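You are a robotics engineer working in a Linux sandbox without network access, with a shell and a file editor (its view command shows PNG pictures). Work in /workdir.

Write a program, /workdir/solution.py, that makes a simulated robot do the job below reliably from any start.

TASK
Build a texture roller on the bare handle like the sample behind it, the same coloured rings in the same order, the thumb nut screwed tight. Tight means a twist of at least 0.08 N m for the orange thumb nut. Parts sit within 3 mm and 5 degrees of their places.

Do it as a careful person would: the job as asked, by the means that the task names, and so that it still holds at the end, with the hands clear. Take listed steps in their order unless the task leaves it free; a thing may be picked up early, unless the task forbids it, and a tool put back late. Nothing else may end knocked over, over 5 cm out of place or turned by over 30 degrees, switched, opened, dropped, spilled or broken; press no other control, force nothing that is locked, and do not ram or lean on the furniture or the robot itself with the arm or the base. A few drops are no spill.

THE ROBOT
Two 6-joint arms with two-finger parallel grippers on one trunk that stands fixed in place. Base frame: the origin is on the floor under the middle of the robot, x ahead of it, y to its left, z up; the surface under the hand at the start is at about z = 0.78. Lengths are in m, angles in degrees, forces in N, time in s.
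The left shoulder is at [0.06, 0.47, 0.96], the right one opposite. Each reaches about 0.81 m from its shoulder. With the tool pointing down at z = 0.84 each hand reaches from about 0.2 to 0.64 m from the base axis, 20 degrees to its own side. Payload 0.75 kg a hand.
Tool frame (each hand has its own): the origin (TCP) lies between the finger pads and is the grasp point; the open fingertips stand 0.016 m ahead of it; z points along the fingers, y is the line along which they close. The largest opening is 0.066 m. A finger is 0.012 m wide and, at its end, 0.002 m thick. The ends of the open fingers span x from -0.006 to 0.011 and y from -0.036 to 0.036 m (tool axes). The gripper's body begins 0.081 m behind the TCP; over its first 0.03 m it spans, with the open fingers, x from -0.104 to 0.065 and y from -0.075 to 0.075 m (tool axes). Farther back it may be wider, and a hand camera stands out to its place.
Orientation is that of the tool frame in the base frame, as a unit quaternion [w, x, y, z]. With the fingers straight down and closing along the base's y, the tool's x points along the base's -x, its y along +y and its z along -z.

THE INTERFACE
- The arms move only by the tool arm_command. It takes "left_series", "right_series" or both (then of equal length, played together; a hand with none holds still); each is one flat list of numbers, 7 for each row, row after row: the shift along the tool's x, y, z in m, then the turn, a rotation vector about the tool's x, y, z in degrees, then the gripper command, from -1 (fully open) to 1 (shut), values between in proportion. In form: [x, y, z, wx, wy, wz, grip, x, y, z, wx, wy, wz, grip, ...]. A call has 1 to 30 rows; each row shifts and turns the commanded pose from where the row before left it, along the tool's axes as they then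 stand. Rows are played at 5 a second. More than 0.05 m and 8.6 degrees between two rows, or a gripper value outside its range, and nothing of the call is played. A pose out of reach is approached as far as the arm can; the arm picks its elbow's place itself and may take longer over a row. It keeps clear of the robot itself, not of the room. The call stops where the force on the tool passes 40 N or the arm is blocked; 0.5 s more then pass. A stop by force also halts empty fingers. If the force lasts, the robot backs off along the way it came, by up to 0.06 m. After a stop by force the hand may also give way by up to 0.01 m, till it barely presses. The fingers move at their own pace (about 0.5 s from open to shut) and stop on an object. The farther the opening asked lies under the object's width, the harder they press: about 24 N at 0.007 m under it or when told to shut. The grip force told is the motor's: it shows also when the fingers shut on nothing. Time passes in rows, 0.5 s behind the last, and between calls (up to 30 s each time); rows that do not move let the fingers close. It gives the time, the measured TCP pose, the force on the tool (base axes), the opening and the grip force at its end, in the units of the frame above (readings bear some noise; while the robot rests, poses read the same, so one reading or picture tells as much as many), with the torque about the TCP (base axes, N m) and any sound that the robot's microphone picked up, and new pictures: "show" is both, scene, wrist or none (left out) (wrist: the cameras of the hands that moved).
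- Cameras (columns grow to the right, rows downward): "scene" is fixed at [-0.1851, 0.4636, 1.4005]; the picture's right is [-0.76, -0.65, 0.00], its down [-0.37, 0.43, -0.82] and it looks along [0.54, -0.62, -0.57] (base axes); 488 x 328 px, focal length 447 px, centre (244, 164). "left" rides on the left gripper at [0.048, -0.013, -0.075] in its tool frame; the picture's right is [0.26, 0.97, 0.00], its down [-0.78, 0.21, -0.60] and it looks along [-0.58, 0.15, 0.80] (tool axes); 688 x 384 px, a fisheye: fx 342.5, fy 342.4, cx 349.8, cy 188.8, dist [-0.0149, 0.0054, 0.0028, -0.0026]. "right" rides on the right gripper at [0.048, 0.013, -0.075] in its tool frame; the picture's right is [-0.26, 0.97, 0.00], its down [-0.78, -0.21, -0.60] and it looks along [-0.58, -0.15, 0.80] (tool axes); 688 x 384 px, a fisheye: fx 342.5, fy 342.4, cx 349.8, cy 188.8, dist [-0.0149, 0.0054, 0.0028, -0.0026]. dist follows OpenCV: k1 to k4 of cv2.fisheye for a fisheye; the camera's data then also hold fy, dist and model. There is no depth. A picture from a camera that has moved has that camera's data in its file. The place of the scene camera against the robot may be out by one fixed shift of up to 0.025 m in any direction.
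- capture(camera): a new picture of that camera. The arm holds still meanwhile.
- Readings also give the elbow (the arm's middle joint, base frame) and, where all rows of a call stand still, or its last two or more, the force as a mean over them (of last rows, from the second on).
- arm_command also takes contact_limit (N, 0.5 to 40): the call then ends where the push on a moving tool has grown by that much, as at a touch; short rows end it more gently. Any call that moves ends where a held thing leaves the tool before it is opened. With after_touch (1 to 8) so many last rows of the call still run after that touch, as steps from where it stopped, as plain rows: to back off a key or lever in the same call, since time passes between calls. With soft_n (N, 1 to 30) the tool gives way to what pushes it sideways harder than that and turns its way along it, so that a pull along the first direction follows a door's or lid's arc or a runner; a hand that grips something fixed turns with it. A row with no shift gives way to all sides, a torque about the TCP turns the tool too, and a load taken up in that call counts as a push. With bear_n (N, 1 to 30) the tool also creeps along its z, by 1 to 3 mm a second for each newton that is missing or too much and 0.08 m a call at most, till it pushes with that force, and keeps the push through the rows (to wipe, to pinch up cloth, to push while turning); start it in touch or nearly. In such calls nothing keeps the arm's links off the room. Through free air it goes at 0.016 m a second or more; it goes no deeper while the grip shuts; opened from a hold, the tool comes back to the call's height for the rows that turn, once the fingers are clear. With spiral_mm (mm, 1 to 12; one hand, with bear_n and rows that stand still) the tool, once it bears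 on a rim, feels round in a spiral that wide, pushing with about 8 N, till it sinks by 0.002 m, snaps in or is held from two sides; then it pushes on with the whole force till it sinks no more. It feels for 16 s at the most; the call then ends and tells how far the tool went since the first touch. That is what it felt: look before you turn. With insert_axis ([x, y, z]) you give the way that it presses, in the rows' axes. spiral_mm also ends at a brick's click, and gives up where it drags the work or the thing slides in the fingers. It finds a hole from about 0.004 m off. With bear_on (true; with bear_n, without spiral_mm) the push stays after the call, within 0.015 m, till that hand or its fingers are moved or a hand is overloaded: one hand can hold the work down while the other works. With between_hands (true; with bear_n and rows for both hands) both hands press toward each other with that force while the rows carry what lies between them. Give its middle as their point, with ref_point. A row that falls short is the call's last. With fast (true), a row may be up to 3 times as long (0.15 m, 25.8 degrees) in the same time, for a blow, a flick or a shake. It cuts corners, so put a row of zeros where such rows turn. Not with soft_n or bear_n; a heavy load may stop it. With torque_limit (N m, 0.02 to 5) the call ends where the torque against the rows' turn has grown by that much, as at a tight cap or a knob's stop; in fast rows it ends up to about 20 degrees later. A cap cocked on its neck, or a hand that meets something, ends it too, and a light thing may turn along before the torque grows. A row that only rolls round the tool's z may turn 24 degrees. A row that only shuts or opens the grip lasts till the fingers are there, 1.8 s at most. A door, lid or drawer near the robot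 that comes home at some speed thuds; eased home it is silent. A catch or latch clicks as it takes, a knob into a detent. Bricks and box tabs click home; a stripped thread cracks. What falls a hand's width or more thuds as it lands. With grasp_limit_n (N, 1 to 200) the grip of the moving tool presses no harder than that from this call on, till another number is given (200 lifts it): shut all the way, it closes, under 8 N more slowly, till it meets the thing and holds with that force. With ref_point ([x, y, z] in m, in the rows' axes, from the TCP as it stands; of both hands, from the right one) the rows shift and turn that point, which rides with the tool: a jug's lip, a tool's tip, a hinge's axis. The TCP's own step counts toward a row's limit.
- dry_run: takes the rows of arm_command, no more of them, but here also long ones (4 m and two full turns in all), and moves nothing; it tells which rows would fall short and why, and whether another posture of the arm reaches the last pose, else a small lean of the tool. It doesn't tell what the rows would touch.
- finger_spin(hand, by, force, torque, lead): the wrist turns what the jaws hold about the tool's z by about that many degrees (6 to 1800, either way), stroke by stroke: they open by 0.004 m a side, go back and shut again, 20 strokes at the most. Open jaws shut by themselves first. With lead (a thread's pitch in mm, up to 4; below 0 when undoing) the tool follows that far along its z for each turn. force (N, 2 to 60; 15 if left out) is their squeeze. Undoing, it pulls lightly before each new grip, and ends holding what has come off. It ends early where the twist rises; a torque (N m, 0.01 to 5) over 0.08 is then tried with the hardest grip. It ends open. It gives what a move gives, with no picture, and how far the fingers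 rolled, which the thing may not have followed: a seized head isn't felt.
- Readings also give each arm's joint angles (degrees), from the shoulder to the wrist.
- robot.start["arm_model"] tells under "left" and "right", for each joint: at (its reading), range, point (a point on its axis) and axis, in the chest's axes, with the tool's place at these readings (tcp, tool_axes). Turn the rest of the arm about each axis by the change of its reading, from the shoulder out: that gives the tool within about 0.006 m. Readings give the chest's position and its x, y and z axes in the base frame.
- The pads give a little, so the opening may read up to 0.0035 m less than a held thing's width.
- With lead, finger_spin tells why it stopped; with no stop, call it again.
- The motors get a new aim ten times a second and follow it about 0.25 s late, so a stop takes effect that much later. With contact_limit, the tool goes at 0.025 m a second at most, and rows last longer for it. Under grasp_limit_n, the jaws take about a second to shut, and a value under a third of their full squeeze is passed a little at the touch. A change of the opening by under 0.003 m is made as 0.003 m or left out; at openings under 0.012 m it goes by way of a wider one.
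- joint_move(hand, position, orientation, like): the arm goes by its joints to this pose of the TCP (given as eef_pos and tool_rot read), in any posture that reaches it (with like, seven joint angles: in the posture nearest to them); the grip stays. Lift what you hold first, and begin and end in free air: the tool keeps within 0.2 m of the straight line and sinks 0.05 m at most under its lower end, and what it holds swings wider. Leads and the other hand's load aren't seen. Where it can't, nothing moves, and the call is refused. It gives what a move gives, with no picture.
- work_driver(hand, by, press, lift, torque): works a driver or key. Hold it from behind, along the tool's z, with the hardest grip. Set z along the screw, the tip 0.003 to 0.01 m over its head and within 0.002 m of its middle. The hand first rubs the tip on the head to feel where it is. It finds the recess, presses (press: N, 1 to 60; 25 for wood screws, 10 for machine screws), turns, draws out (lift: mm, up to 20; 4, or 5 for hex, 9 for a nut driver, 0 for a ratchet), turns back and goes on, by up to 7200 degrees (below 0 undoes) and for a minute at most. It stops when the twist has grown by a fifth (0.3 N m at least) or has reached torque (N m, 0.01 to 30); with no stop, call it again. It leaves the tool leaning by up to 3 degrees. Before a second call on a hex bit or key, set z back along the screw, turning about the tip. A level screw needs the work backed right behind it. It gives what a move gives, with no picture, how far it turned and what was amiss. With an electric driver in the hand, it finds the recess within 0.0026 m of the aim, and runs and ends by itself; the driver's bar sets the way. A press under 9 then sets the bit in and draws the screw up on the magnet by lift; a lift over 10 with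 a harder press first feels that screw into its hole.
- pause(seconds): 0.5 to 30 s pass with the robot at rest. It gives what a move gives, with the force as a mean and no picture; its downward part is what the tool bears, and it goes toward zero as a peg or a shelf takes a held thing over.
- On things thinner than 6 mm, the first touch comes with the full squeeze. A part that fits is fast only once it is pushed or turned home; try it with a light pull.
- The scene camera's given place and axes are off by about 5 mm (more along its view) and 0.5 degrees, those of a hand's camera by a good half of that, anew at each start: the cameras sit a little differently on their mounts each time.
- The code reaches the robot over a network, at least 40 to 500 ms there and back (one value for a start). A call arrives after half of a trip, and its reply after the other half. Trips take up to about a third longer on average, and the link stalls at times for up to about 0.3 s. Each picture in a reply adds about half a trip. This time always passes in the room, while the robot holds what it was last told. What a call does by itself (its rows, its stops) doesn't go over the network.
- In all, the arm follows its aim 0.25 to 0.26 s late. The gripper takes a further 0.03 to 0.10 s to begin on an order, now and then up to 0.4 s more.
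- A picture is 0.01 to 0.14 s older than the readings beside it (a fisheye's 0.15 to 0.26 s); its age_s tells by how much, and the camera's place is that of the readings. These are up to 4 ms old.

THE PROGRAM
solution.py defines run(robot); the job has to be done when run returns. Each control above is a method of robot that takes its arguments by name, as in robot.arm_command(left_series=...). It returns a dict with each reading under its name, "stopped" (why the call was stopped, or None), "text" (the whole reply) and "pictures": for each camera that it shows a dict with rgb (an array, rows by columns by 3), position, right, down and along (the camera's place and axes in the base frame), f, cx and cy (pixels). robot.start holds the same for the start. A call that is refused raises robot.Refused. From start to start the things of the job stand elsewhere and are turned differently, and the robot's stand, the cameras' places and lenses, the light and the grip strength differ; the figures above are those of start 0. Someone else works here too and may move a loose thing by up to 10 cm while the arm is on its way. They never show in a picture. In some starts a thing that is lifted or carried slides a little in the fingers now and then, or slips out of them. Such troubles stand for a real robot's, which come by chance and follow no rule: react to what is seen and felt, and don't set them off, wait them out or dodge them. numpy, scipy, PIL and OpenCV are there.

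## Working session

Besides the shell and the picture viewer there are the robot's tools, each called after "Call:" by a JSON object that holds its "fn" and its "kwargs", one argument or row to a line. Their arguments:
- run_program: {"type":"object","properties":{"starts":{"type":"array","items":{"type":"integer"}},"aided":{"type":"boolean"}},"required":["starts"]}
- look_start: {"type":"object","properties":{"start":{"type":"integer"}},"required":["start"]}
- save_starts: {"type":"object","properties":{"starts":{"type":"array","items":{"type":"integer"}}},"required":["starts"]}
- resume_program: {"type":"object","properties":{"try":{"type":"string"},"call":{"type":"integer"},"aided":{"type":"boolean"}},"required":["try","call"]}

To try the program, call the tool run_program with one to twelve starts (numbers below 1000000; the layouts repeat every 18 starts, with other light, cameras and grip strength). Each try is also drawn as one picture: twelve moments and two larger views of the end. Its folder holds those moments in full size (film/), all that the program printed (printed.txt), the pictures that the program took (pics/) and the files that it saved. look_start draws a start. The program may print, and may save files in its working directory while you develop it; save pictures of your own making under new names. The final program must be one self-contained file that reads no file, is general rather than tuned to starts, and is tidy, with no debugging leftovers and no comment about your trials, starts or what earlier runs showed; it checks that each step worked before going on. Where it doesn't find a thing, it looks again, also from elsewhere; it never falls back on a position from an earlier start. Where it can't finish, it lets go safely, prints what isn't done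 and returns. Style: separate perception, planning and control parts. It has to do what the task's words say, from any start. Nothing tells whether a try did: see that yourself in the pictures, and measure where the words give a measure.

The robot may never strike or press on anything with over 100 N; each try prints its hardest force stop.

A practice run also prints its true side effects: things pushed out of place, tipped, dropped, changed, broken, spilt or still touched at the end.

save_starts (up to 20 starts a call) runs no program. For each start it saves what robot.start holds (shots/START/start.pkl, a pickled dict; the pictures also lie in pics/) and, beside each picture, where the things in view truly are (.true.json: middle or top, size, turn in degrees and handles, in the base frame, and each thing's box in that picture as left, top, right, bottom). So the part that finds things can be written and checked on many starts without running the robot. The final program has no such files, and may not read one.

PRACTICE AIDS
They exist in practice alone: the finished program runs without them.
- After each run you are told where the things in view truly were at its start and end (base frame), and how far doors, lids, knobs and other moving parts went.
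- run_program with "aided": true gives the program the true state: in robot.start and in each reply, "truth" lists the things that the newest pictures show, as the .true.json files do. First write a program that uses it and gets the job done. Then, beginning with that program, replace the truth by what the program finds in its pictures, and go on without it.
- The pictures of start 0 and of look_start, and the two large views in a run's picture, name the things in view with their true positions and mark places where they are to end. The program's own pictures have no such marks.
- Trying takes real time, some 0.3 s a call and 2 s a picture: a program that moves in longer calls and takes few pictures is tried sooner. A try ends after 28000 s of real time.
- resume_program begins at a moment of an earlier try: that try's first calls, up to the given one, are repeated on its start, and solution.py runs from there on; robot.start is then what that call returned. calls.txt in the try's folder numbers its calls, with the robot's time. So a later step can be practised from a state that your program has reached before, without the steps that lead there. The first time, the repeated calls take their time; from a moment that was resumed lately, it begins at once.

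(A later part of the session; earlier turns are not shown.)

Call:
{"fn": "run_program", "kwargs": {
  "starts": [0],
  "aided": true
}}

```text
start 0: the program ran to its end; ended at 195 s after 227 calls; force stops 0; side effects: none; picture: runs/003_start0/film.png
truly, at the start (base frame, m): square core middle [0.266, -0.146, 0.822], turned -45.0 degrees; blue texture ring middle [0.368, 0.203, 0.795], turned -90.0 degrees; yellow texture ring middle [0.446, 0.123, 0.795], turned -90.0 degrees; red texture ring middle [0.29, 0.203, 0.795], turned -90.0 degrees; green texture ring middle [0.29, 0.123, 0.795], turned -90.0 degrees; black texture ring middle [0.446, 0.203, 0.795], turned -90.0 degrees; white end disc middle [0.418, -0.257, 0.799], turned -90.0 degrees; steel washer middle [0.323, -0.193, 0.798], turned -90.0 degrees; orange thumb nut middle [0.349, -0.396, 0.787], turned -26.0 degrees; bare roller handle middle [0.318, -0.053, 0.84], turned -90.0 degrees; sample roller middle [0.446, -0.049, 0.842], turned -90.0 degrees; roller board middle [0.368, -0.025, 0.79], turned -90.0 degrees; purple texture ring middle [0.368, 0.123, 0.795], turned -90.0 degrees; black marker middle [0.553, -0.298, 0.788], turned -137.0 degrees; black ink pad lid middle [0.593, -0.124, 0.794], turned -138.0 degrees; black ink pad middle [0.593, -0.124, 0.787], turned -138.0 degrees
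truly, at the end (base frame, m): square core middle [0.266, -0.146, 0.822], turned -45.0 degrees; blue texture ring middle [0.368, 0.203, 0.795], turned -90.0 degrees; yellow texture ring middle [0.446, 0.123, 0.795], turned -90.0 degrees; red texture ring middle [0.29, 0.203, 0.795], turned -90.0 degrees; green texture ring middle [0.29, 0.123, 0.795], turned -90.0 degrees; black texture ring middle [0.446, 0.203, 0.795], turned -90.0 degrees; white end disc middle [0.418, -0.257, 0.799], turned -90.0 degrees; steel washer middle [0.323, -0.193, 0.798], turned -90.0 degrees; orange thumb nut middle [0.349, -0.396, 0.787], turned -26.0 degrees; black marker middle [0.553, -0.298, 0.788], turned -137.0 degrees; bare roller handle middle [0.318, -0.053, 0.84], turned -90.0 degrees; roller board middle [0.368, -0.025, 0.79], turned -90.0 degrees; purple texture ring middle [0.368, 0.123, 0.795], turned -90.0 degrees; ochre paint tube cap middle [0.613, -0.24, 0.799], turned 118.0 degrees; white paper scrap middle [0.604, -0.196, 0.78], its own corners [[0.57, -0.192, 0.78], [0.578, -0.256, 0.78], [0.633, -0.18, 0.78], [0.633, -0.153, 0.78]], 100% lying open; sample roller middle [0.446, -0.049, 0.842], turned -90.0 degrees
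7] [60.7, 38.3, 0.0, 59.3, -0.3, 82.6, -68.8] 0.0658 159.6
view right [ 0.318 -0.005  0.92 ] err [ 2.4 -3.2 -2.1] [-0.4 -0.1  0.2] None [-5.9, -10.1, -1.4] [60.7, 38.6, 0.0, 59.0, -0.3, 82.7, -29.5] 0.0658 161.9
view right [ 0.318 -0.005  0.92 ] err [ 2.6 -2.  -1.3] [-0.4 -0.   0.2] None [-1.9, -4.2, -0.3] [60.7, 38.9, 0.0, 58.4, -0.3, 83.0, 10.5] 0.0658 164.1
view right [ 0.318 -0.005  0.92 ] err [ 1.8 -1.2 -1.4] [-0.4 -0.2  0.3] None [-3.1, -5.8, 0.4] [60.8, 38.9, 0.0, 58.3, -0.2, 83.1, 50.5] 0.0658 166.5
view right [ 0.318 -0.005  0.92 ] err [ 1.7 -1.1 -1.6] [-0.4 -0.1  0.2] None [0.3, 0.1, 2.7] [60.8, 39.0, 0.0, 58.2, -0.2, 83.1, 90.6] 0.0658 168.6
view right [ 0.318 -0.005  0.92 ] err [ 1.9 -1.5 -1.6] [-0.6 -0.1  0.1] None [-6.5, -12.9, -1.9] [60.8, 39.0, 0.0, 58.1, -0.3, 83.3, 130.8] 0.0658 171.0
view right [ 0.318 -0.075  0.96 ] err [ -0.1   1.2 -10.4] [-1.2  0.6 -0.2] None [7.9, 11.1, -0.1] [57.0, 25.4, 0.0, 75.4, -0.2, 80.5, 27.2] 0.0658 174.8
view right [ 0.318 -0.125  1.02 ] err [  0.6  -0.8 -11.3] [-1.3  0.6 -0.2] None [1.1, 0.3, -5.1] [51.5, 22.0, 0.0, 70.1, 3.4, 98.6, 22.0] 0.0658 176.6
view right [ 0.266 -0.146  0.89 ] err [ 0.4 -0.7 -5.4] [-1.1  0.5  0. ] None [5.7, 9.0, -1.1] [57.5, 13.8, 0.0, 106.8, -0.2, 60.6, 37.5] 0.0658 178.7
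view right [ 0.266 -0.146  0.89 ] err [ 0.7 -1.1 -4.6] [-0.9  0.3 -0.1] None [2.5, 3.5, -2.1] [57.5, 13.6, 0.0, 107.0, -0.2, 60.3, -22.3] 0.0658 181.5
view right [ 0.266 -0.165  0.89 ] err [-0.4  0.1 -3.3] [-0.9  0.2  0.3] None [5.4, 7.8, -1.4] [55.0, -0.8, 0.0, 130.5, 4.3, 26.2, -8.9] 0.0658 183.5
view right [ 0.323 -0.225  0.89 ] err [ 1.4 -2.3 -1.3] [-0.3 -0.1  0. ] None [0.8, 2.1, -3.0] [37.5, -2.0, 0.0, 131.7, 19.4, 28.5, -38.0] 0.0658 185.2
view right [ 0.323 -0.225  0.82 ] err [5.5 0.8 5.3] [ 0.3 -0.6  0.1] None [0.6, 1.5, 1.8] [34.9, 8.8, 0.0, 141.0, 100.7, 14.2, -122.3] 0.0658 187.1
view right [ 0.398 -0.275  0.82 ] err [-0.5 -2.1  0.9] [ 0.2  0.2 -0. ] None [-4.7, -4.0, 1.6] [29.5, 11.8, 0.0, 137.1, 171.7, 3.7, -172.0] 0.0658 189.2
view right [ 0.398 -0.175  0.87 ] err [ -1.4 -96.9 -48.4] [ 23.3 -23.5 -28. ] None [-2.9, -2.8, 0.3] [30.5, 11.8, 0.0, 135.4, 172.7, 0.0, -173.6] 0.0658 190.2
view right [ 0.368 -0.125  0.89 ] err [ 11.9 -96.7 -41.7] [ 22.7 -23.2 -27.7] None [1.1, -1.5, -3.7] [40.5, 9.2, 0.0, 130.7, 147.3, -10.1, -100.3] 0.0658 192.3
view right [ 0.368 -0.275  0.95 ] err [ -35.2  -27.8 -109.2] [ 21.5 -24.5 -20.2] None [6.7, 2.7, -1.2] [31.8, -1.7, 0.0, 149.0, 126.6, -0.6, -74.1] 0.0658 194.4
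```

```bash
cd /workdir; ls runs; grep -E "^step|^\[" runs/003_start0/printed.txt | cut -c6-170
```

```text
002_start0
003_start0
left [0.32  0.015 0.93 ] err [-2.7  1.1 -9.4] [0.8 0.7 0.1] None [1.1, -2.0, -2.2] [60.4, 37.1, 0.0, 61.2, 0.2, 82.7, 40.4] 0.0659 62.6
left [0.322 0.015 0.93 ] err [-2.9  1.1 -6.8] [0.6 0.6 0.2] None [-2.8, 4.9, -4.0] [60.2, 37.0, 0.0, 60.7, 0.2, 83.0, 40.4] 0.0659 63.8
left [0.324 0.015 0.93 ] err [-2.8  0.9 -3. ] [0.3 0.4 0.2] None [-4.1, 6.7, -3.2] [60.0, 37.0, 0.0, 60.1, 0.2, 83.5, 40.2] 0.0659 65.0
left [0.326 0.015 0.93 ] err [-2.3 -0.4  1.3] [-0.2  0.2  0.2] None [-6.5, 11.2, -3.9] [59.8, 37.0, 0.0, 59.3, 0.2, 83.8, 39.9] 0.0659 66.1
left [0.328 0.015 0.93 ] err [-1.7  0.3  2.4] [-0.3  0.1  0.2] None [-7.2, 11.4, -2.2] [59.6, 37.0, 0.0, 59.1, 0.2, 83.8, 39.7] 0.0659 67.3
left [0.326 0.015 0.93 ] err [0.4 0.1 2.5] [-0.3  0.1  0.2] None [-4.7, 7.6, -2.2] [59.6, 37.0, 0.0, 59.0, 0.2, 83.8, 39.7] 0.0659 68.5
left [0.324 0.015 0.93 ] err [2.3 0.2 2. ] [-0.3  0.1  0.2] None [4.9, -7.6, 2.6] [59.6, 37.0, 0.0, 59.1, 0.2, 83.8, 39.7] 0.0659 69.7
left [0.322 0.015 0.93 ] err [ 2.1 -0.2  0.3] [-0.1  0.2  0.2] None [5.5, -8.1, 1.9] [59.8, 37.0, 0.0, 59.4, 0.2, 83.7, 40.0] 0.0659 70.8
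left [0.32  0.015 0.93 ] err [ 1.7  0.1 -2.8] [0.3 0.3 0.3] None [6.3, -10.9, 1.6] [60.0, 37.0, 0.0, 60.0, 0.2, 83.4, 40.2] 0.0659 72.0
left [0.318 0.015 0.93 ] err [ 1.4  0.5 -5.4] [0.4 0.5 0.3] None [7.1, -13.4, 0.7] [60.2, 37.0, 0.0, 60.5, 0.2, 83.2, 40.4] 0.0659 73.2
left [0.316 0.015 0.93 ] err [ 1.6  0.5 -6.5] [0.6 0.6 0.3] None [8.2, -13.4, 0.2] [60.4, 37.0, 0.0, 60.7, 0.2, 83.1, 40.6] 0.0659 74.3
left [0.314 0.015 0.93 ] err [ 1.8  0.3 -7.9] [0.7 0.6 0.3] None [8.8, -15.5, 1.1] [60.5, 37.0, 0.0, 61.1, 0.2, 83.0, 40.8] 0.0659 75.5
left [0.312 0.015 0.93 ] err [ 2.2  0.5 -8.2] [0.8 0.7 0.3] None [9.3, -16.5, -0.1] [60.7, 36.8, 0.0, 61.5, 0.2, 82.8, 40.9] 0.0659 76.7
left [0.31  0.015 0.93 ] err [ 2.5  0.6 -8.6] [0.7 0.6 0.3] None [9.4, -14.9, -0.3] [60.9, 36.6, 0.0, 61.9, 0.2, 82.5, 41.1] 0.0659 77.9
left [0.308 0.015 0.93 ] err [ 1.9 -0.2 -9. ] [0.7 0.6 0.2] None [8.4, -15.4, 0.4] [61.2, 36.4, 0.0, 62.2, 0.2, 82.3, 41.4] 0.0659 79.0
left [0.31  0.015 0.93 ] err [-0.1 -0.1 -8.7] [0.7 0.6 0.2] None [-0.3, -1.5, -3.2] [61.2, 36.4, 0.0, 62.3, 0.2, 82.3, 41.4] 0.0659 80.2
left [0.312 0.015 0.93 ] err [-2.   0.1 -7.5] [0.7 0.6 0.2] None [-2.7, 3.3, -3.9] [61.1, 36.4, 0.0, 62.1, 0.2, 82.5, 41.2] 0.0659 81.4
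left [0.314 0.015 0.93 ] err [-2.2  0.6 -7.1] [0.7 0.6 0.2] None [-1.7, 1.7, -4.9] [60.9, 36.3, 0.0, 62.0, 0.2, 82.5, 41.1] 0.0659 82.5
left [0.316 0.015 0.93 ] err [-1.6  0.7 -3.9] [0.6 0.5 0.2] None [-4.6, 7.0, -4.1] [60.7, 36.3, 0.0, 61.5, 0.2, 82.9, 40.9] 0.0659 83.7
left [0.318 0.015 0.93 ] err [-1.3 -0.9  1.5] [-0.1  0.1  0.2] None [-7.2, 11.1, -3.3] [60.6, 36.3, 0.0, 60.5, 0.2, 83.3, 40.7] 0.0659 84.9
left [0.318 0.017 0.93 ] err [-0.3 -2.2  0.3] [-0.1  0.1  0.2] None [4.6, -9.1, 2.4] [60.4, 36.3, 0.0, 60.6, 0.2, 83.2, 40.6] 0.0659 86.1
left [0.318 0.019 0.93 ] err [-0.9 -1.6 -4.9] [0.4 0.5 0.2] None [7.2, -13.2, 0.8] [60.3, 36.3, 0.0, 61.6, 0.2, 82.7, 40.5] 0.0659 87.2
left [0.318 0.021 0.93 ] err [-0.8 -1.6 -8.6] [0.8 0.6 0.2] None [7.2, -15.3, 0.7] [60.2, 36.3, 0.0, 62.4, 0.2, 82.3, 40.4] 0.0659 88.4
left [0.318 0.023 0.93 ] err [-1.1 -1.4 -8.1] [0.8 0.6 0.2] None [9.2, -15.7, 1.2] [60.1, 35.8, 0.0, 63.2, 0.2, 82.0, 40.3] 0.0659 89.6
left [0.318 0.025 0.93 ] err [-1.5 -1.1 -8. ] [0.8 0.6 0.2] None [8.3, -15.5, 0.8] [60.0, 35.3, 0.0, 64.1, 0.2, 81.6, 40.2] 0.0659 90.8
left [0.318 0.023 0.93 ] err [-1.5  0.9 -7.7] [0.8 0.6 0.2] None [1.3, -1.0, -3.1] [60.0, 35.2, 0.0, 64.1, 0.2, 81.6, 40.2] 0.0659 91.9
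left [0.318 0.021 0.93 ] err [-0.3  1.4 -4.1] [0.4 0.4 0.2] None [-2.5, 5.7, -3.1] [60.0, 35.2, 0.0, 63.4, 0.2, 81.9, 40.2] 0.0659 93.1
left [0.318 0.019 0.93 ] err [ 0.   2.7 -2. ] [0.2 0.2 0.2] None [-3.3, 7.3, -2.8] [60.0, 35.2, 0.0, 63.1, 0.2, 82.1, 40.2] 0.0659 94.3
left [0.318 0.017 0.93 ] err [1.4 1.7 2.5] [-0.3  0.1  0.3] None [-4.4, 8.0, -0.5] [60.1, 35.3, 0.0, 62.0, 0.2, 82.5, 40.3] 0.0659 95.4
left [0.318 0.015 0.93 ] err [1.1 1.9 2.2] [-0.2 -0.1  0.3] None [-7.5, 11.9, -2.2] [60.2, 35.7, 0.0, 61.4, 0.2, 82.7, 40.4] 0.0659 96.6
left [0.318 0.013 0.93 ] err [1.4 2.  2.3] [-0.2 -0.1  0.3] None [-7.3, 12.5, -3.1] [60.3, 36.2, 0.0, 60.5, 0.1, 83.2, 40.5] 0.0659 97.8
left [0.318 0.011 0.93 ] err [1.3 2.9 1.9] [-0.2 -0.1  0.3] None [-7.5, 12.8, -2.8] [60.3, 36.4, 0.0, 60.2, 0.1, 83.2, 40.6] 0.0659 98.9
left [0.318 0.009 0.93 ] err [1.9 2.1 2.4] [-0.3  0.1  0.3] None [-6.3, 13.1, -2.5] [60.4, 37.0, 0.0, 59.0, 0.1, 83.7, 40.7] 0.0659 100.1
left [0.318 0.007 0.93 ] err [1.2 2.2 3.1] [-0.2 -0.1  0.3] None [-6.3, 13.2, -3.2] [60.6, 37.4, 0.0, 58.2, 0.1, 84.2, 40.8] 0.0659 101.3
left [0.318 0.005 0.93 ] err [2.1 2.  2.5] [-0.2 -0.1  0.3] None [-6.8, 13.0, -2.5] [60.6, 37.9, 0.0, 57.3, 0.1, 84.5, 40.9] 0.0659 102.5
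left [0.318 0.007 0.93 ] err [ 2.1 -0.1  2.6] [-0.2 -0.1  0.3] None [-0.1, 1.1, 2.3] [60.6, 38.0, 0.0, 57.3, 0.1, 84.6, 40.9] 0.0659 103.6
left [0.318 0.009 0.93 ] err [ 1.3 -1.1 -0.9] [0.  0.1 0.3] None [6.0, -8.0, 3.2] [60.6, 38.0, 0.0, 57.9, 0.1, 84.2, 40.9] 0.0659 104.8
left [0.318 0.011 0.93 ] err [ 0.1 -0.7 -5.8] [0.4 0.4 0.3] None [6.3, -13.3, 1.1] [60.6, 38.0, 0.0, 58.8, 0.1, 83.8, 40.9] 0.0659 106.0
left [0.318 0.013 0.93 ] err [-0.5 -1.6 -8.3] [0.7 0.5 0.3] None [8.3, -14.1, 1.5] [60.6, 38.0, 0.0, 59.3, 0.1, 83.6, 40.9] 0.0659 107.1
left [0.318 0.015 0.93 ] err [-0.9 -1.8 -8.9] [0.8 0.7 0.2] None [8.6, -15.4, 0.5] [60.6, 37.8, 0.0, 59.9, 0.1, 83.4, 40.8] 0.0659 108.3
left [0.318 0.015 0.932] err [ -0.6  -1.3 -10.7] [0.8 0.6 0.2] None [6.4, -10.6, -1.3] [60.6, 37.7, 0.0, 60.0, 0.1, 83.4, 40.7] 0.0659 109.5
left [0.318 0.015 0.934] err [ -0.9  -0.5 -12.2] [1.  0.6 0.2] None [3.2, -4.7, -4.3] [60.5, 37.6, 0.0, 60.0, 0.1, 83.7, 40.7] 0.0659 110.7
left [0.318 0.015 0.936] err [ -1.   -0.2 -13.7] [1.2 0.7 0.2] None [1.7, -3.6, -4.5] [60.5, 37.6, 0.0, 60.0, 0.1, 83.8, 40.7] 0.0659 111.8
left [0.318 0.015 0.938] err [ -1.2   0.2 -12.8] [1.3 0.8 0.2] None [0.1, -0.2, -5.2] [60.5, 37.4, 0.0, 59.7, 0.1, 84.4, 40.7] 0.0659 113.0
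left [0.318 0.015 0.94 ] err [ -0.9  -0.  -12. ] [1.2 0.7 0.2] None [-0.1, 0.2, -5.4] [60.5, 37.4, 0.0, 59.2, 0.1, 84.9, 40.7] 0.0659 114.2
left [0.318 0.015 0.938] err [-0.7 -0.3 -9.5] [1.  0.6 0.2] None [5.0, -9.5, -1.0] [60.5, 37.4, 0.0, 59.1, 0.1, 84.8, 40.7] 0.0659 115.3
left [0.318 0.015 0.936] err [ 0.1 -1.1 -7.1] [0.8 0.6 0.2] None [6.9, -12.7, 0.6] [60.5, 37.3, 0.0, 59.1, 0.1, 84.5, 40.7] 0.0659 116.5
left [0.318 0.015 0.934] err [-0.2 -0.8 -8.5] [0.8 0.6 0.2] None [8.9, -14.6, 0.3] [60.5, 37.3, 0.0, 59.8, 0.1, 83.9, 40.7] 0.0659 117.7
left [0.318 0.015 0.932] err [ 0.  -1.1 -6.4] [0.7 0.5 0.3] None [7.4, -13.7, 1.2] [60.5, 37.3, 0.0, 59.8, 0.1, 83.7, 40.7] 0.0659 118.8
left [0.318 0.015 0.93 ] err [ 0.1 -1.6 -4.4] [0.4 0.4 0.3] None [7.1, -11.5, 1.5] [60.5, 37.3, 0.0, 59.9, 0.1, 83.5, 40.7] 0.0659 120.0
left [0.318 0.015 0.928] err [-0.1 -1.2 -4.6] [0.4 0.4 0.3] None [7.2, -12.6, 1.4] [60.5, 37.3, 0.0, 60.3, 0.1, 83.1, 40.7] 0.0659 121.2
left [0.318 0.015 0.926] err [-0.3 -1.  -4.8] [0.4 0.4 0.3] None [7.2, -13.6, 0.7] [60.5, 37.2, 0.0, 60.8, 0.1, 82.6, 40.7] 0.0659 122.4
left [0.318 0.015 0.924] err [-0.2 -0.9 -4.7] [0.4 0.4 0.3] None [7.3, -13.3, 1.3] [60.5, 37.2, 0.0, 61.2, 0.1, 82.2, 40.7] 0.0659 123.5
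left [0.318 0.015 0.922] err [ 0.1 -1.3 -2.7] [0.3 0.3 0.3] None [5.4, -9.1, 2.4] [60.5, 37.2, 0.0, 61.2, 0.1, 82.0, 40.7] 0.0659 124.7
left [0.318 0.015 0.92 ] err [ 0.3 -1.8 -0.6] [0.  0.2 0.3] None [3.8, -7.9, 1.3] [60.5, 37.2, 0.0, 61.2, 0.1, 81.8, 40.7] 0.0659 125.9
left [0.318 0.015 0.922] err [ 0.3 -1.7 -2.7] [0.2 0.2 0.3] None [4.0, -5.6, 0.3] [60.5, 37.2, 0.0, 61.3, 0.1, 81.8, 40.7] 0.0659 127.0
left [0.318 0.015 0.924] err [ 0.2 -1.4 -4.6] [0.2 0.2 0.3] None [1.9, -4.5, -1.5] [60.5, 37.2, 0.0, 61.3, 0.1, 81.8, 40.7] 0.0659 128.2
left [0.318 0.015 0.926] err [ 0.1 -1.  -6.4] [0.3 0.2 0.3] None [6.1, -10.7, -0.3] [60.5, 37.1, 0.0, 61.3, 0.1, 81.9, 40.7] 0.0659 129.4
left [0.318 0.015 0.928] err [-0.5  0.4 -8.4] [0.5 0.4 0.3] None [1.4, -1.7, -3.5] [60.4, 37.1, 0.0, 61.3, 0.1, 82.4, 40.7] 0.0659 130.6
left [0.318 0.015 0.93 ] err [-1.   1.1 -8.7] [0.8 0.6 0.3] None [-2.5, 2.7, -4.7] [60.4, 37.1, 0.0, 61.1, 0.1, 82.9, 40.6] 0.0659 131.7
73, 0.0159, 0.922] [-0.7, 0.8, -4.3]
76, 0.0156, 0.9229] [0.3, -0.7, -3.4]
76, 0.0155, 0.9236] [0.1, -1.4, -3.3]
76, 0.0154, 0.9242] [1.6, -2.5, -2.9]
```

```bash
cd /workdir; cat > kin.py <<'E'
import numpy as np
from scipy.spatial.transform import Rotation as Rot
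J6=[0,1,3,4,5,6]
def rodr(w):
    t=np.linalg.norm(w)
    if t<1e-12: return np.eye(3)
    k=w/t; K=np.array([[0,-k[2],k[1]],[k[2],0,-k[0]],[-k[1],k[0],0]])
    return np.eye(3)+np.sin(t)*K+(1-np.cos(t))*K@K
def logR(R): return Rot.from_matrix(R).as_rotvec()
def mkT(R,p):
    T=np.eye(4);T[:3,:3]=R;T[:3,3]=p;return T
def inv(T): return mkT(T[:3,:3].T,-T[:3,:3].T@T[:3,3])
def q2R(q): return Rot.from_quat([q[1],q[2],q[3],q[0]]).as_matrix()
def ortho(R):
    u,_,v=np.linalg.svd(R);return u@v
class Chain:
    def __init__(s,st,h):
        m=st['arm_model'][h]; c=np.array(st['chest position'])
        s.q0=np.radians(m['at'])[J6]; s.pt=np.array(m['point'])[J6]+c
        a=np.array(m['axis'])[J6]; s.ax=a/np.linalg.norm(a,axis=1)[:,None]
        s.T0=mkT(ortho(np.array(m['tool_axes']).T),np.array(m['tcp'])+c)
    def fk(s,q,jac=False):
        T=np.eye(4);A=[];P=[]
        for a,p,d in zip(s.ax,s.pt,q-s.q0):
            A.append(T[:3,:3]@a);P.append(T[:3,:3]@p+T[:3,3])
            R=rodr(a*d);T=T@mkT(R,p-R@p)
        T=T@s.T0
        if not jac: return T
        A=np.array(A);P=np.array(P)
        return T,np.vstack([np.cross(A,T[:3,3]-P).T,A.T]),A,P
    def ik(s,T,q):
        q=q.copy()
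        for i in range(30):
            F,J,_,_=s.fk(q,True)
            e=np.r_[T[:3,3]-F[:3,3],logR(T[:3,:3]@F[:3,:3].T)]
            if np.abs(e).max()<1e-7:break
            q+=np.linalg.solve(J.T@J+1e-7*np.eye(6),J.T@e)
        return q
def readT(d,h): return mkT(q2R(d[h+'_tool_rot']),d[h+'_eef_pos'])
def readq(d,h): return np.radians(d[h+'_joint angles'])[J6]
def camT(p): return mkT(ortho(np.array([p['right'],p['down'],p['along']]).T),p['position'])
E
cat > an1.py <<'E'
from kin import *
import pickle
np.set_printoptions(linewidth=200,suppress=True,precision=2)
L=pickle.load(open('runs/003_start0/log.pkl','rb')); st=L['start']
C={h:Chain(st,h) for h in('left','right')}
for d in L['log']:
    h=d['hand']; q=readq(d,h); T=readT(d,h); F=C[h].fk(q)
    qm=C[h].ik(T,q); qc=C[h].ik(mkT(d['cmd'][1],d['cmd'][0]),q)
    X=inv(T)@camT(d['pic']) if 'pic' in d else np.eye(4)
    print(d['tag'],h[0],(F[:3,3]-T[:3,3])*1000,'qc',np.degrees(qc),'e',np.degrees(qm-qc),X[:3,3]*1000)
E
python3 an1.py
```

```text
 r [-0.15 -0.1  -0.12] qc [ 16.25 -19.36 121.5   -0.    77.91  -3.79] e [-0.1   0.27 -0.13  0.15  0.19 -0.06] [0. 0. 0.]
fing l [-0.05 -0.21  0.25] qc [50.48 14.18 90.63  0.03 75.22 50.43] e [ 0.17  0.57 -0.16  0.22  0.05  0.23] [ 48.13 -13.51 -74.57]
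fing l [-0.09 -0.07  0.15] qc [50.48 14.18 90.63  0.03 75.22 50.43] e [ 0.22  0.52 -0.1   0.14  0.14  0.29] [ 48.03 -13.46 -74.6 ]
fing l [ 0.16 -0.23  0.07] qc [50.48 14.18 90.63  0.03 75.22 50.43] e [ 0.24  0.39  0.13  0.13 -0.12  0.32] [ 48.07 -13.41 -74.27]
fing l [-0.08  0.18  0.11] qc [50.48 14.18 90.63  0.03 75.22 50.43] e [0.2  0.4  0.08 0.23 0.16 0.25] [ 48.07 -13.36 -74.3 ]
fing l [-0.28 -0.02 -0.19] qc [50.48 14.18 90.63  0.03 75.22 50.43] e [0.24 0.28 0.18 0.05 0.02 0.34] [ 48.07 -13.56 -74.4 ]
fing l [-0.28  0.08 -0.39] qc [50.48 14.18 90.63  0.03 75.22 50.43] e [0.25 0.29 0.13 0.05 0.06 0.35] [ 48.07 -13.36 -74.39]
view l [ 0.72 -0.17  0.42] qc [ 56.45  23.45 102.69   0.04  53.89  56.38] e [ 0.17 -0.86 -0.08  0.03  0.27  0.38] [ 47.61 -13.35 -74.56]
view l [ 0.04 -0.25  0.49] qc [ 49.25  14.05 118.27   0.04  47.71  49.17] e [ 0.33  0.63 -0.18  0.17  0.1   0.44] [ 48.55 -13.26 -74.5 ]
view l [ 0.1  -0.12  0.32] qc [ 40.91  22.15 104.92   0.03  52.97  40.85] e [ 0.2  -0.44  0.34  0.22 -0.05  0.19] [ 48.03 -13.2  -74.65]
view l [-0.14 -0.34  0.19] qc [34.67 31.85 87.89  0.03 60.3  34.61] e [-0.12 -0.6   1.06  0.59 -0.53 -0.07] [ 48.08 -13.21 -74.4 ]
view l [ 0.19 -0.15  0.72] qc [41.95 40.86 71.34  0.03 67.84 41.89] e [ 0.03 -0.45  0.39  0.53 -0.07 -0.17] [ 48.  -13.7 -74.7]
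view l [-0.05 -0.26  0.12] qc [48.4  30.96 89.5   0.03 59.58 48.33] e [ 0.08  0.62  0.07  0.44  0.26 -0.03] [ 48.33 -13.61 -74.55]
view l [0.18 0.01 0.14] qc [ 48.68  17.23 102.61   0.05  60.16  88.61] e [-0.16  0.75 -0.16  0.44 -0.31 -0.5 ] [ 48.61 -13.55 -74.53]
view l [ 0.15 -0.26  0.69] qc [ 44.72  21.77  95.39  -0.02  62.89 -15.31] e [ 0.16 -0.65  0.63  0.43 -0.32 -0.14] [ 47.43 -12.8  -74.69]
view l [0.44 0.11 0.25] qc [ 48.33  22.63  86.33  -8.06  77.43 -49.52] e [-0.13 -0.73  0.51  0.58 -0.24  0.19] [ 47.46 -12.67 -74.83]
view l [0.35 0.19 0.33] qc [47.72 25.29 77.41 11.91 90.88  7.75] e [-0.09  0.34  0.01  0.15  0.02 -0.39] [ 47.87 -13.18 -74.59]
view l [-0.23 -0.01 -0.23] qc [ 49.79  24.09  59.56   7.85 109.32  31.5 ] e [-0.33  0.03  0.67  0.6  -0.39 -0.04] [ 47.97 -13.35 -74.47]
view l [0.13 0.12 0.32] qc [59.65 17.09 92.92 -1.92 60.18 10.42] e [-0.13  1.11 -0.56  0.13  0.2   0.23] [ 47.73 -13.21 -74.22]
view l [0.53 0.59 0.08] qc [ 60.46  36.57  62.23  -0.05  81.22 -69.58] e [-0.3  -0.28  0.04  0.12  0.26  0.35] [ 47.74 -12.01 -74.28]
view l [-0.34 -0.15  0.2 ] qc [ 60.45  36.58  62.2   -0.03  81.26 -29.59] e [-0.15 -0.16 -0.01 -0.09 -0.16 -0.3 ] [ 47.85 -12.82 -74.56]
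view l [0.42 0.14 0.3 ] qc [60.44 36.59 62.19  0.   81.27 10.4 ] e [-0.09 -0.15 -0.01 -0.13 -0.03  0.39] [ 47.79 -12.77 -74.7 ]
view l [ 0.44  0.22 -0.5 ] qc [60.44 36.58 62.21  0.03 81.25 50.39] e [-0.07 -0.21  0.02  0.04 -0.06  0.05] [ 47.75 -13.6  -74.26]
view l [ 0.1   0.29 -0.4 ] qc [60.43 36.57 62.23  0.04 81.21 90.38] e [-0.08 -0.14 -0.08  0.09 -0.11 -0.08] [ 48.34 -13.34 -74.55]
view l [-0.17 -0.07 -0.3 ] qc [ 60.44  36.55  62.26   0.03  81.16 130.39] e [-0.07 -0.18  0.01  0.1   0.05  0.38] [ 49.01 -13.21 -74.26]
view l [-0.16 -0.19  0.46] qc [60.44 35.66 52.33  0.04 92.04 60.39] e [-0.04  0.46  0.32  0.01  0.14  0.3 ] [ 48.09 -13.76 -74.82]
view l [-0.61  0.02 -0.23] qc [ 62.78  51.69  31.17   7.02 104.45  44.06] e [ 0.06  0.28 -0.95 -0.33  0.61  0.66] [ 48.15 -13.22 -74.82]
view l [-0.04 -0.36 -0.02] qc [52.98 41.97 48.73  0.02 89.34 32.93] e [-0.21  0.75  0.54  0.29 -0.14  0.33] [ 47.98 -13.38 -74.37]
 l [-0.08 -0.14  0.1 ] qc [60.44 36.25 60.86  0.03 82.93 40.39] e [-0.06  0.9   0.26  0.18 -0.13 -0.  ] [0. 0. 0.]
step l [-0.08 -0.24 -0.1 ] qc [60.25 36.49 60.44  0.03 83.11 40.2 ] e [ 0.13  0.63  0.7   0.18 -0.29  0.18] [ 47.83 -13.23 -74.48]
step l [ 0.27 -0.32  0.8 ] qc [60.06 36.74 60.01  0.03 83.3  40.01] e [ 0.13  0.3   0.78  0.24 -0.29  0.28] [ 47.88 -13.37 -74.65]
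step l [0.13 0.14 0.11] qc [59.87 36.98 59.57  0.03 83.49 39.82] e [ 0.14 -0.04  0.66  0.21 -0.14  0.3 ] [ 47.7  -13.46 -74.73]
step l [ 0.33  0.43 -0.04] qc [59.68 37.24 59.12  0.03 83.68 39.63] e [ 0.15 -0.33  0.33  0.24 -0.1   0.31] [ 47.93 -13.3  -74.38]
step l [-0.27 -0.05 -0.1 ] qc [59.5  37.49 58.67  0.03 83.88 39.45] e [ 0.06 -0.58  0.56  0.22 -0.24  0.22] [ 47.76 -13.42 -74.57]
step l [-0.17 -0.2   0.32] qc [59.68 37.24 59.12  0.03 83.68 39.63] e [-0.13 -0.27 -0.01  0.22  0.01  0.04] [ 47.79 -13.32 -74.47]
step l [-0.27  0.05  0.3 ] qc [59.87 36.98 59.57  0.03 83.49 39.82] e [-0.31 -0.04 -0.32  0.22  0.09 -0.15] [ 47.76 -13.42 -74.57]
step l [-0.1   0.28  0.44] qc [60.06 36.74 60.01  0.03 83.3  40.01] e [-0.28  0.35 -0.67  0.25  0.38 -0.12] [ 48.   -13.46 -74.49]
step l [0.01 0.28 0.42] qc [60.25 36.49 60.44  0.03 83.11 40.2 ] e [-0.21  0.61 -0.54  0.12  0.32  0.08] [ 47.99 -13.07 -74.72]
step l [0.04 0.16 0.43] qc [60.44 36.25 60.86  0.03 82.93 40.39] e [-0.25  0.77 -0.31  0.22  0.18  0.03] [ 47.99 -13.28 -74.54]
step l [ 0.01 -0.32  0.5 ] qc [60.63 36.01 61.28  0.03 82.75 40.58] e [-0.27  0.97 -0.44  0.24  0.27  0.  ] [ 47.81 -13.56 -74.66]
step l [ 0.36  0.6  -0.16] qc [60.82 35.77 61.7   0.03 82.57 40.77] e [-0.25  1.15 -0.5   0.17  0.23  0.03] [ 47.9  -13.23 -74.56]
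step l [-0.05  0.26 -0.1 ] qc [61.01 35.54 62.11  0.03 82.39 40.97] e [-0.31  1.3  -0.7   0.19  0.44 -0.03] [ 48.01 -13.29 -74.68]
step l [-0.19 -0.27  0.05] qc [61.21 35.31 62.51  0.03 82.22 41.16] e [-0.34  1.19 -0.42  0.18  0.11 -0.06] [ 47.8  -13.51 -74.67]
step l [-0.19 -0.4   0.72] qc [61.4  35.08 62.91  0.03 82.05 41.35] e [-0.24  1.3  -0.53  0.18  0.11 -0.08] [ 47.87 -13.64 -74.57]
step l [-0.39 -0.12 -0.09] qc [61.21 35.31 62.51  0.03 82.22 41.16] e [-0.05  1.04 -0.14  0.18 -0.02  0.11] [ 47.87 -13.64 -74.57]
step l [ 0.38 -0.02 -0.26] qc [61.01 35.54 62.11  0.03 82.39 40.97] e [ 0.12  0.73  0.16  0.18 -0.02  0.28] [ 47.69 -13.25 -74.57]
step l [ 0.4  -0.07  0.76] qc [60.82 35.77 61.7   0.03 82.57 40.77] e [ 0.11  0.59  0.34  0.18 -0.05  0.28] [ 47.65 -13.35 -74.67]
step l [-0.27  0.09  0.15] qc [60.63 36.01 61.28  0.03 82.75 40.58] e [0.06 0.39 0.06 0.16 0.26 0.23] [ 47.99 -13.23 -74.55]
step l [-0.42 -0.27 -0.07] qc [60.44 36.25 60.86  0.03 82.93 40.39] e [ 0.11 -0.02 -0.25  0.16  0.25  0.28] [ 47.82 -13.53 -74.59]
step l [ 0.14 -0.02  0.61] qc [60.33 35.83 61.61  0.03 82.61 40.28] e [ 0.09  0.41 -0.77  0.16  0.35  0.26] [ 47.91 -13.56 -74.69]
step l [ 0.34 -0.07  0.63] qc [60.22 35.41 62.33  0.03 82.3  40.17] e [ 0.09  0.91 -0.66  0.22  0.37  0.25] [ 47.99 -13.6  -74.54]
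step l [0.03 0.11 0.2 ] qc [60.11 35.   63.05  0.03 81.99 40.06] e [ 0.13  1.33 -0.67  0.09  0.31  0.31] [ 48.06 -13.33 -74.97]
step l [0.1  0.14 0.11] qc [60.   34.59 63.76  0.03 81.69 39.95] e [ 0.15  1.24 -0.59  0.09  0.32  0.33] [ 48.25 -13.09 -74.47]
step l [ 0.2   0.17 -0.11] qc [59.89 34.19 64.46  0.03 81.39 39.84] e [ 0.17  1.12 -0.4   0.09  0.25  0.35] [ 47.96 -13.3  -74.37]
step l [0.23 0.11 0.48] qc [60.   34.59 63.76  0.03 81.69 39.95] e [0.06 0.71 0.26 0.09 0.   0.24] [ 48.09 -13.24 -74.37]
step l [ 0.01 -0.09  0.49] qc [60.11 35.   63.05  0.03 81.99 40.06] e [-0.1   0.28  0.31  0.13 -0.03  0.07] [ 48.17 -13.26 -74.73]
step l [ 0.    0.11 -0.06] qc [60.22 35.41 62.33  0.03 82.3  40.17] e [-0.19 -0.29  0.9   0.1  -0.37 -0.01] [ 47.73 -13.47 -74.71]
step l [-0.6  -0.09  0.24] qc [60.33 35.83 61.61  0.03 82.61 40.28] e [-0.31 -0.49  0.37  0.22 -0.15 -0.04] [ 48.19 -13.37 -74.67]
step l [-0.3  -0.13  0.02] qc [60.44 36.25 60.86  0.03 82.93 40.39] e [-0.23 -0.55  0.54  0.06 -0.24  0.07] [ 47.72 -13.28 -74.48]
step l [-0.24  0.    0.04] qc [60.55 36.68 60.11  0.03 83.25 40.5 ] e [-0.26 -0.54  0.51  0.06 -0.22  0.03] [ 47.79 -13.09 -74.58]
step l [0.42 0.12 0.17] qc [60.65 37.11 59.35  0.03 83.58 40.61] e [-0.3  -0.74  0.94  0.06 -0.45 -0.01] [ 47.75 -13.5  -74.68]
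step l [0.43 0.   0.42] qc [60.76 37.55 58.57  0.03 83.92 40.71] e [-0.37 -0.52  0.47  0.22 -0.21 -0.1 ] [ 48.06 -13.43 -74.57]
step l [ 0.15 -0.12  0.21] qc [60.87 37.99 57.78  0.03 84.26 40.82] e [-0.25 -0.64  0.54  0.06 -0.15  0.05] [ 47.88 -13.44 -74.48]
step l [0.38 0.08 0.88] qc [60.97 38.45 56.98  0.03 84.62 40.92] e [-0.32 -0.47  0.36  0.06 -0.14 -0.03] [ 48.13 -13.32 -74.88]
step l [ 0.19  0.52 -0.15] qc [60.87 37.99 57.78  0.03 84.26 40.82] e [-0.21 -0.   -0.49  0.06  0.25  0.08] [ 48.1  -13.42 -74.78]
step l [0.49 0.39 0.23] qc [60.76 37.55 58.57  0.03 83.92 40.71] e [-0.1   0.49 -0.7   0.09  0.28  0.2 ] [ 47.94 -13.1  -74.6 ]
step l [ 0.58 -0.03  0.45] qc [60.65 37.11 59.35  0.03 83.58 40.61] e [-0.02  0.82 -0.34  0.14  0.07  0.26] [ 47.78 -13.44 -74.74]
step l [0.51 0.06 0.37] qc [60.55 36.68 60.11  0.03 83.25 40.5 ] e [ 0.1   1.24 -0.59  0.08  0.16  0.39] [ 47.84 -13.55 -74.46]
step l [ 0.09 -0.29 -0.29] qc [60.44 36.25 60.86  0.03 82.93 40.39] e [ 0.11  1.45 -0.84  0.19  0.43  0.28] [ 47.97 -13.71 -74.18]
step l [-0.38 -0.48 -0.09] qc [60.44 36.19 60.58  0.03 83.27 40.39] e [ 0.09  1.37 -0.35  0.1  -0.05  0.27] [ 47.79 -13.77 -74.48]
step l [0.24 0.02 0.35] qc [60.44 36.13 60.3   0.03 83.61 40.39] e [ 0.1   1.42 -0.14  0.04 -0.06  0.28] [ 47.65 -13.27 -74.81]
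step l [ 0.16  0.02 -0.14] qc [60.44 36.08 60.01  0.03 83.95 40.39] e [ 0.09  1.52 -0.03  0.05 -0.11  0.27] [ 47.7  -13.21 -74.72]
step l [0.01 0.24 0.36] qc [60.44 36.03 59.72  0.03 84.3  40.39] e [ 0.08  1.51 -0.18  0.07  0.21  0.26] [ 47.96 -13.12 -74.43]
step l [-0.14  0.17  0.16] qc [60.44 35.98 59.42  0.03 84.64 40.39] e [ 0.07  1.41 -0.17  0.05  0.14  0.25] [ 47.92 -13.18 -74.82]
step l [ 0.04 -0.19  0.17] qc [60.44 36.03 59.72  0.03 84.3  40.39] e [ 0.07  1.3  -0.45  0.04  0.37  0.25] [ 47.78 -13.21 -74.8 ]
step l [-0.22 -0.34  0.66] qc [60.44 36.08 60.01  0.03 83.95 40.39] e [ 0.01  1.29 -0.9   0.09  0.58  0.19] [ 47.99 -13.52 -74.48]
step l [-0.31  0.04  0.43] qc [60.44 36.13 60.3   0.03 83.61 40.39] e [ 0.03  1.23 -0.53  0.09  0.27  0.21] [ 48.15 -13.37 -74.67]
step l [-0.16 -0.27  0.32] qc [60.44 36.19 60.58  0.03 83.27 40.39] e [ 0.03  1.12 -0.74  0.08  0.43  0.32] [ 48.13 -13.34 -74.66]
step l [-0.12 -0.02 -0.21] qc [60.44 36.25 60.86  0.03 82.93 40.39] e [ 0.02  0.97 -0.85  0.14  0.45  0.31] [ 47.87 -13.48 -74.64]
step l [-0.05 -0.18 -0.08] qc [60.44 36.31 61.14  0.03 82.59 40.39] e [ 0.02  0.87 -0.64  0.14  0.33  0.31] [ 47.68 -13.41 -74.54]
step l [ 0.   -0.13  0.44] qc [60.44 36.38 61.41  0.03 82.25 40.39] e [ 0.03  0.81 -0.5   0.14  0.25  0.31] [ 47.52 -13.57 -74.64]
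step l [-0.24  0.03  0.26] qc [60.44 36.44 61.68  0.03 81.92 40.39] e [ 0.02  0.8  -0.5   0.14  0.26  0.3 ] [ 47.97 -13.2  -74.74]
step l [-0.2  -0.18  0.26] qc [60.44 36.51 61.94  0.03 81.58 40.39] e [ 0.01  0.71 -0.74  0.12  0.42  0.3 ] [ 48.05 -13.51 -74.52]
step l [-0.06 -0.28  0.16] qc [60.44 36.58 62.2   0.03 81.25 40.39] e [ 0.    0.55 -0.86  0.18  0.45  0.28] [ 47.73 -13.53 -74.3 ]
step l [-0.27 -0.01 -0.26] qc [60.44 36.51 61.94  0.03 81.58 40.39] e [ 0.02  0.68 -0.69  0.11  0.24  0.31] [ 47.85 -13.41 -74.41]
step l [-0.17 -0.31 -0.36] qc [60.44 36.44 61.68  0.03 81.92 40.39] e [ 0.02  0.68 -0.3   0.11 -0.14  0.3 ] [ 47.69 -13.57 -74.41]
step l [-0.2  -0.47  0.36] qc [60.44 36.38 61.41  0.03 82.25 40.39] e [ 0.03  0.71 -0.03  0.03 -0.37  0.33] [ 47.84 -13.36 -74.32]
step l [0.33 0.09 0.37] qc [60.44 36.31 61.14  0.03 82.59 40.39] e [ 0.    0.69  0.41  0.06 -0.45  0.3 ] [ 47.7  -13.58 -74.85]
step l [ 0.39  0.17 -0.28] qc [60.44 36.25 60.86  0.03 82.93 40.39] e [-0.    0.75  0.36  0.1  -0.14  0.29] [ 47.85 -13.58 -74.58]
pause l [ 0.33 -0.05  0.45] qc [60.44 36.25 60.86  0.03 82.93 40.39] e [-0.01  0.67  0.36  0.08 -0.23  0.28] [0. 0. 0.]
pause l [ 0.24 -0.12  0.06] qc [60.44 36.25 60.86  0.03 82.93 40.39] e [-0.02  0.74  0.07  0.08 -0.    0.27] [0. 0. 0.]
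pause l [0.1  0.23 0.28] qc [60.44 36.25 60.86  0.03 82.93 40.39] e [-0.05  0.66  0.07  0.15 -0.01  0.24] [0. 0. 0.]
pause l [ 0.31 -0.04  0.19] qc [60.44 36.25 60.86  0.03 82.93 40.39] e [-0.01  0.6   0.06  0.06 -0.02  0.29] [0. 0. 0.]
 l [0.08 0.08 0.1 ] qc [ 35.3  -10.93 113.7    0.02  77.28  35.25] e [-0.23  0.38 -0.23  0.45 -0.32 -0.45] [0. 0. 0.]
fing r [-0.09 -0.15  0.07] qc [ 47.95   4.99 103.26   0.02  71.78  27.89] e [-0.01 -0.39  0.04 -0.28  0.56  0.04] [ 48.09  12.38 -75.12]
fing r [-0.11 -0.19 -0.28] qc [ 47.95   4.99 103.26   0.02  71.78  27.89] e [-0.06 -0.28 -0.23 -0.19  0.66 -0.04] [ 48.16  12.57 -74.72]
fing r [ 0.03 -0.02  0.02] qc [ 47.95   4.99 103.26   0.02  71.78  27.89] e [-0.06 -0.25 -0.32 -0.19  0.71 -0.04] [ 48.29  12.51 -74.72]
fing r [-0.07 -0.12  0.02] qc [ 47.95   4.99 103.26   0.02  71.78  27.89] e [-0.06 -0.22 -0.36 -0.19  0.72 -0.04] [ 48.29  12.51 -74.72]
fing r [-0.17 -0.12  0.02] qc [ 47.95   4.99 103.26   0.02  71.78  27.89] e [-0.07 -0.21 -0.37 -0.19  0.72 -0.05] [ 48.25  12.6  -74.72]
fing r [-0.16 -0.21 -0.62] qc [ 47.95   4.99 103.26   0.02  71.78  27.89] e [-0.06 -0.2  -0.39 -0.19  0.72 -0.04] [ 48.29  12.51 -74.72]
view r [-0.44 -0.07  0.19] qc [ 60.98  38.71  58.41  -0.04  82.9  -69.07] e [-0.32 -0.41  0.93 -0.24 -0.42  0.28] [ 48.35  12.95 -75.38]
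view r [-0.12  0.05  0.07] qc [ 60.98  38.72  58.4   -0.02  82.92 -29.07] e [-0.29 -0.07  0.52 -0.27 -0.14 -0.42] [ 48.5   12.43 -74.88]
view r [ 0.36 -0.11 -0.4 ] qc [60.97 38.72 58.39  0.01 82.93 10.92] e [-0.27  0.18 -0.07 -0.21  0.18 -0.4 ] [ 48.36  12.58 -75.05]
view r [ 0.12 -0.3   0.22] qc [60.97 38.72 58.4   0.04 82.91 50.92] e [-0.1   0.28 -0.23 -0.36  0.26 -0.38] [ 47.93  12.51 -75.27]
view r [ 0.37 -0.18  0.01] qc [60.97 38.71 58.41  0.05 82.88 90.91] e [-0.1   0.26 -0.16 -0.31  0.18 -0.27] [ 47.72  12.65 -75.12]
view r [ 0.26 -0.25  0.53] qc [ 60.97  38.7   58.42   0.03  82.84 130.92] e [-0.1   0.4  -0.4  -0.41  0.51 -0.16] [ 47.85  12.89 -75.16]
view r [ 0.18 -0.12  0.02] qc [56.84 23.92 75.75  0.02 80.37 26.79] e [ 0.15  1.56 -0.48 -0.15  0.29  0.38] [ 48.35  12.79 -75.12]
view r [ 0.19 -0.08  0.29] qc [51.51 20.96 69.46  3.71 98.92 21.74] e [ 0.01  1.03  0.71 -0.32 -0.37  0.24] [ 48.29  12.63 -75.07]
view r [ 0.23 -0.19  0.18] qc [ 57.54  12.71 107.26   0.03  60.06  37.48] e [-0.01  1.15 -0.51 -0.22  0.58  0.07] [ 48.01  12.41 -75.19]
view r [-0.12  0.36 -0.19] qc [ 57.55  12.71 107.26  -0.02  60.07 -22.49] e [-0.07  0.86 -0.26 -0.22  0.3   0.18] [ 48.41  12.6  -75.01]
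view r [0.07 0.2  0.42] qc [ 54.76  -1.43 130.82   5.08  25.83  -9.37] e [ 0.22  0.69 -0.34 -0.75  0.45  0.51] [ 48.22  12.74 -74.95]
view r [0.05 0.18 0.37] qc [ 37.9   -2.11 131.66  19.42  28.52 -37.47] e [-0.38  0.14  0.08 -0.13 -0.07 -0.36] [ 48.13  12.81 -74.96]
view r [0.09 0.21 0.09] qc [  35.35    9.33  141.82  104.21   14.27 -125.31] e [-0.52 -0.52 -0.74 -3.04  0.06  2.5 ] [ 48.15  12.82 -75.08]
view r [-0.21 -0.05 -0.35] qc [  29.99   12.12  136.87  179.89    3.94 -179.94] e [-0.5  -0.36  0.23 -8.01 -0.21  7.79] [ 47.91  12.69 -74.9 ]
view r [-0.17 -0.04 -0.15] qc [   41.13    25.17    91.86 -1620.02   -63.01  1601.08] e [  -10.59   -13.38    43.47  1764.66    62.86 -1746.46] [ 48.12  12.42 -74.78]
view r [-0.16 -0.38 -0.54] qc [ -8411.77 -11208.43  -1503.9  -43019.98 -10012.3   31708.18] e [  8452.31  11217.59   1634.54  43167.27  10002.14 -31808.48] [ 47.91  12.63 -75.06]
view r [-0.17 -0.39 -0.34] qc [ 4892.33   239.58  -614.22  9180.11  -554.61 -3927.61] e [-4860.46  -241.3    763.18 -9055.01   553.99  3854.93] [ 48.07  12.84 -75.03]
```

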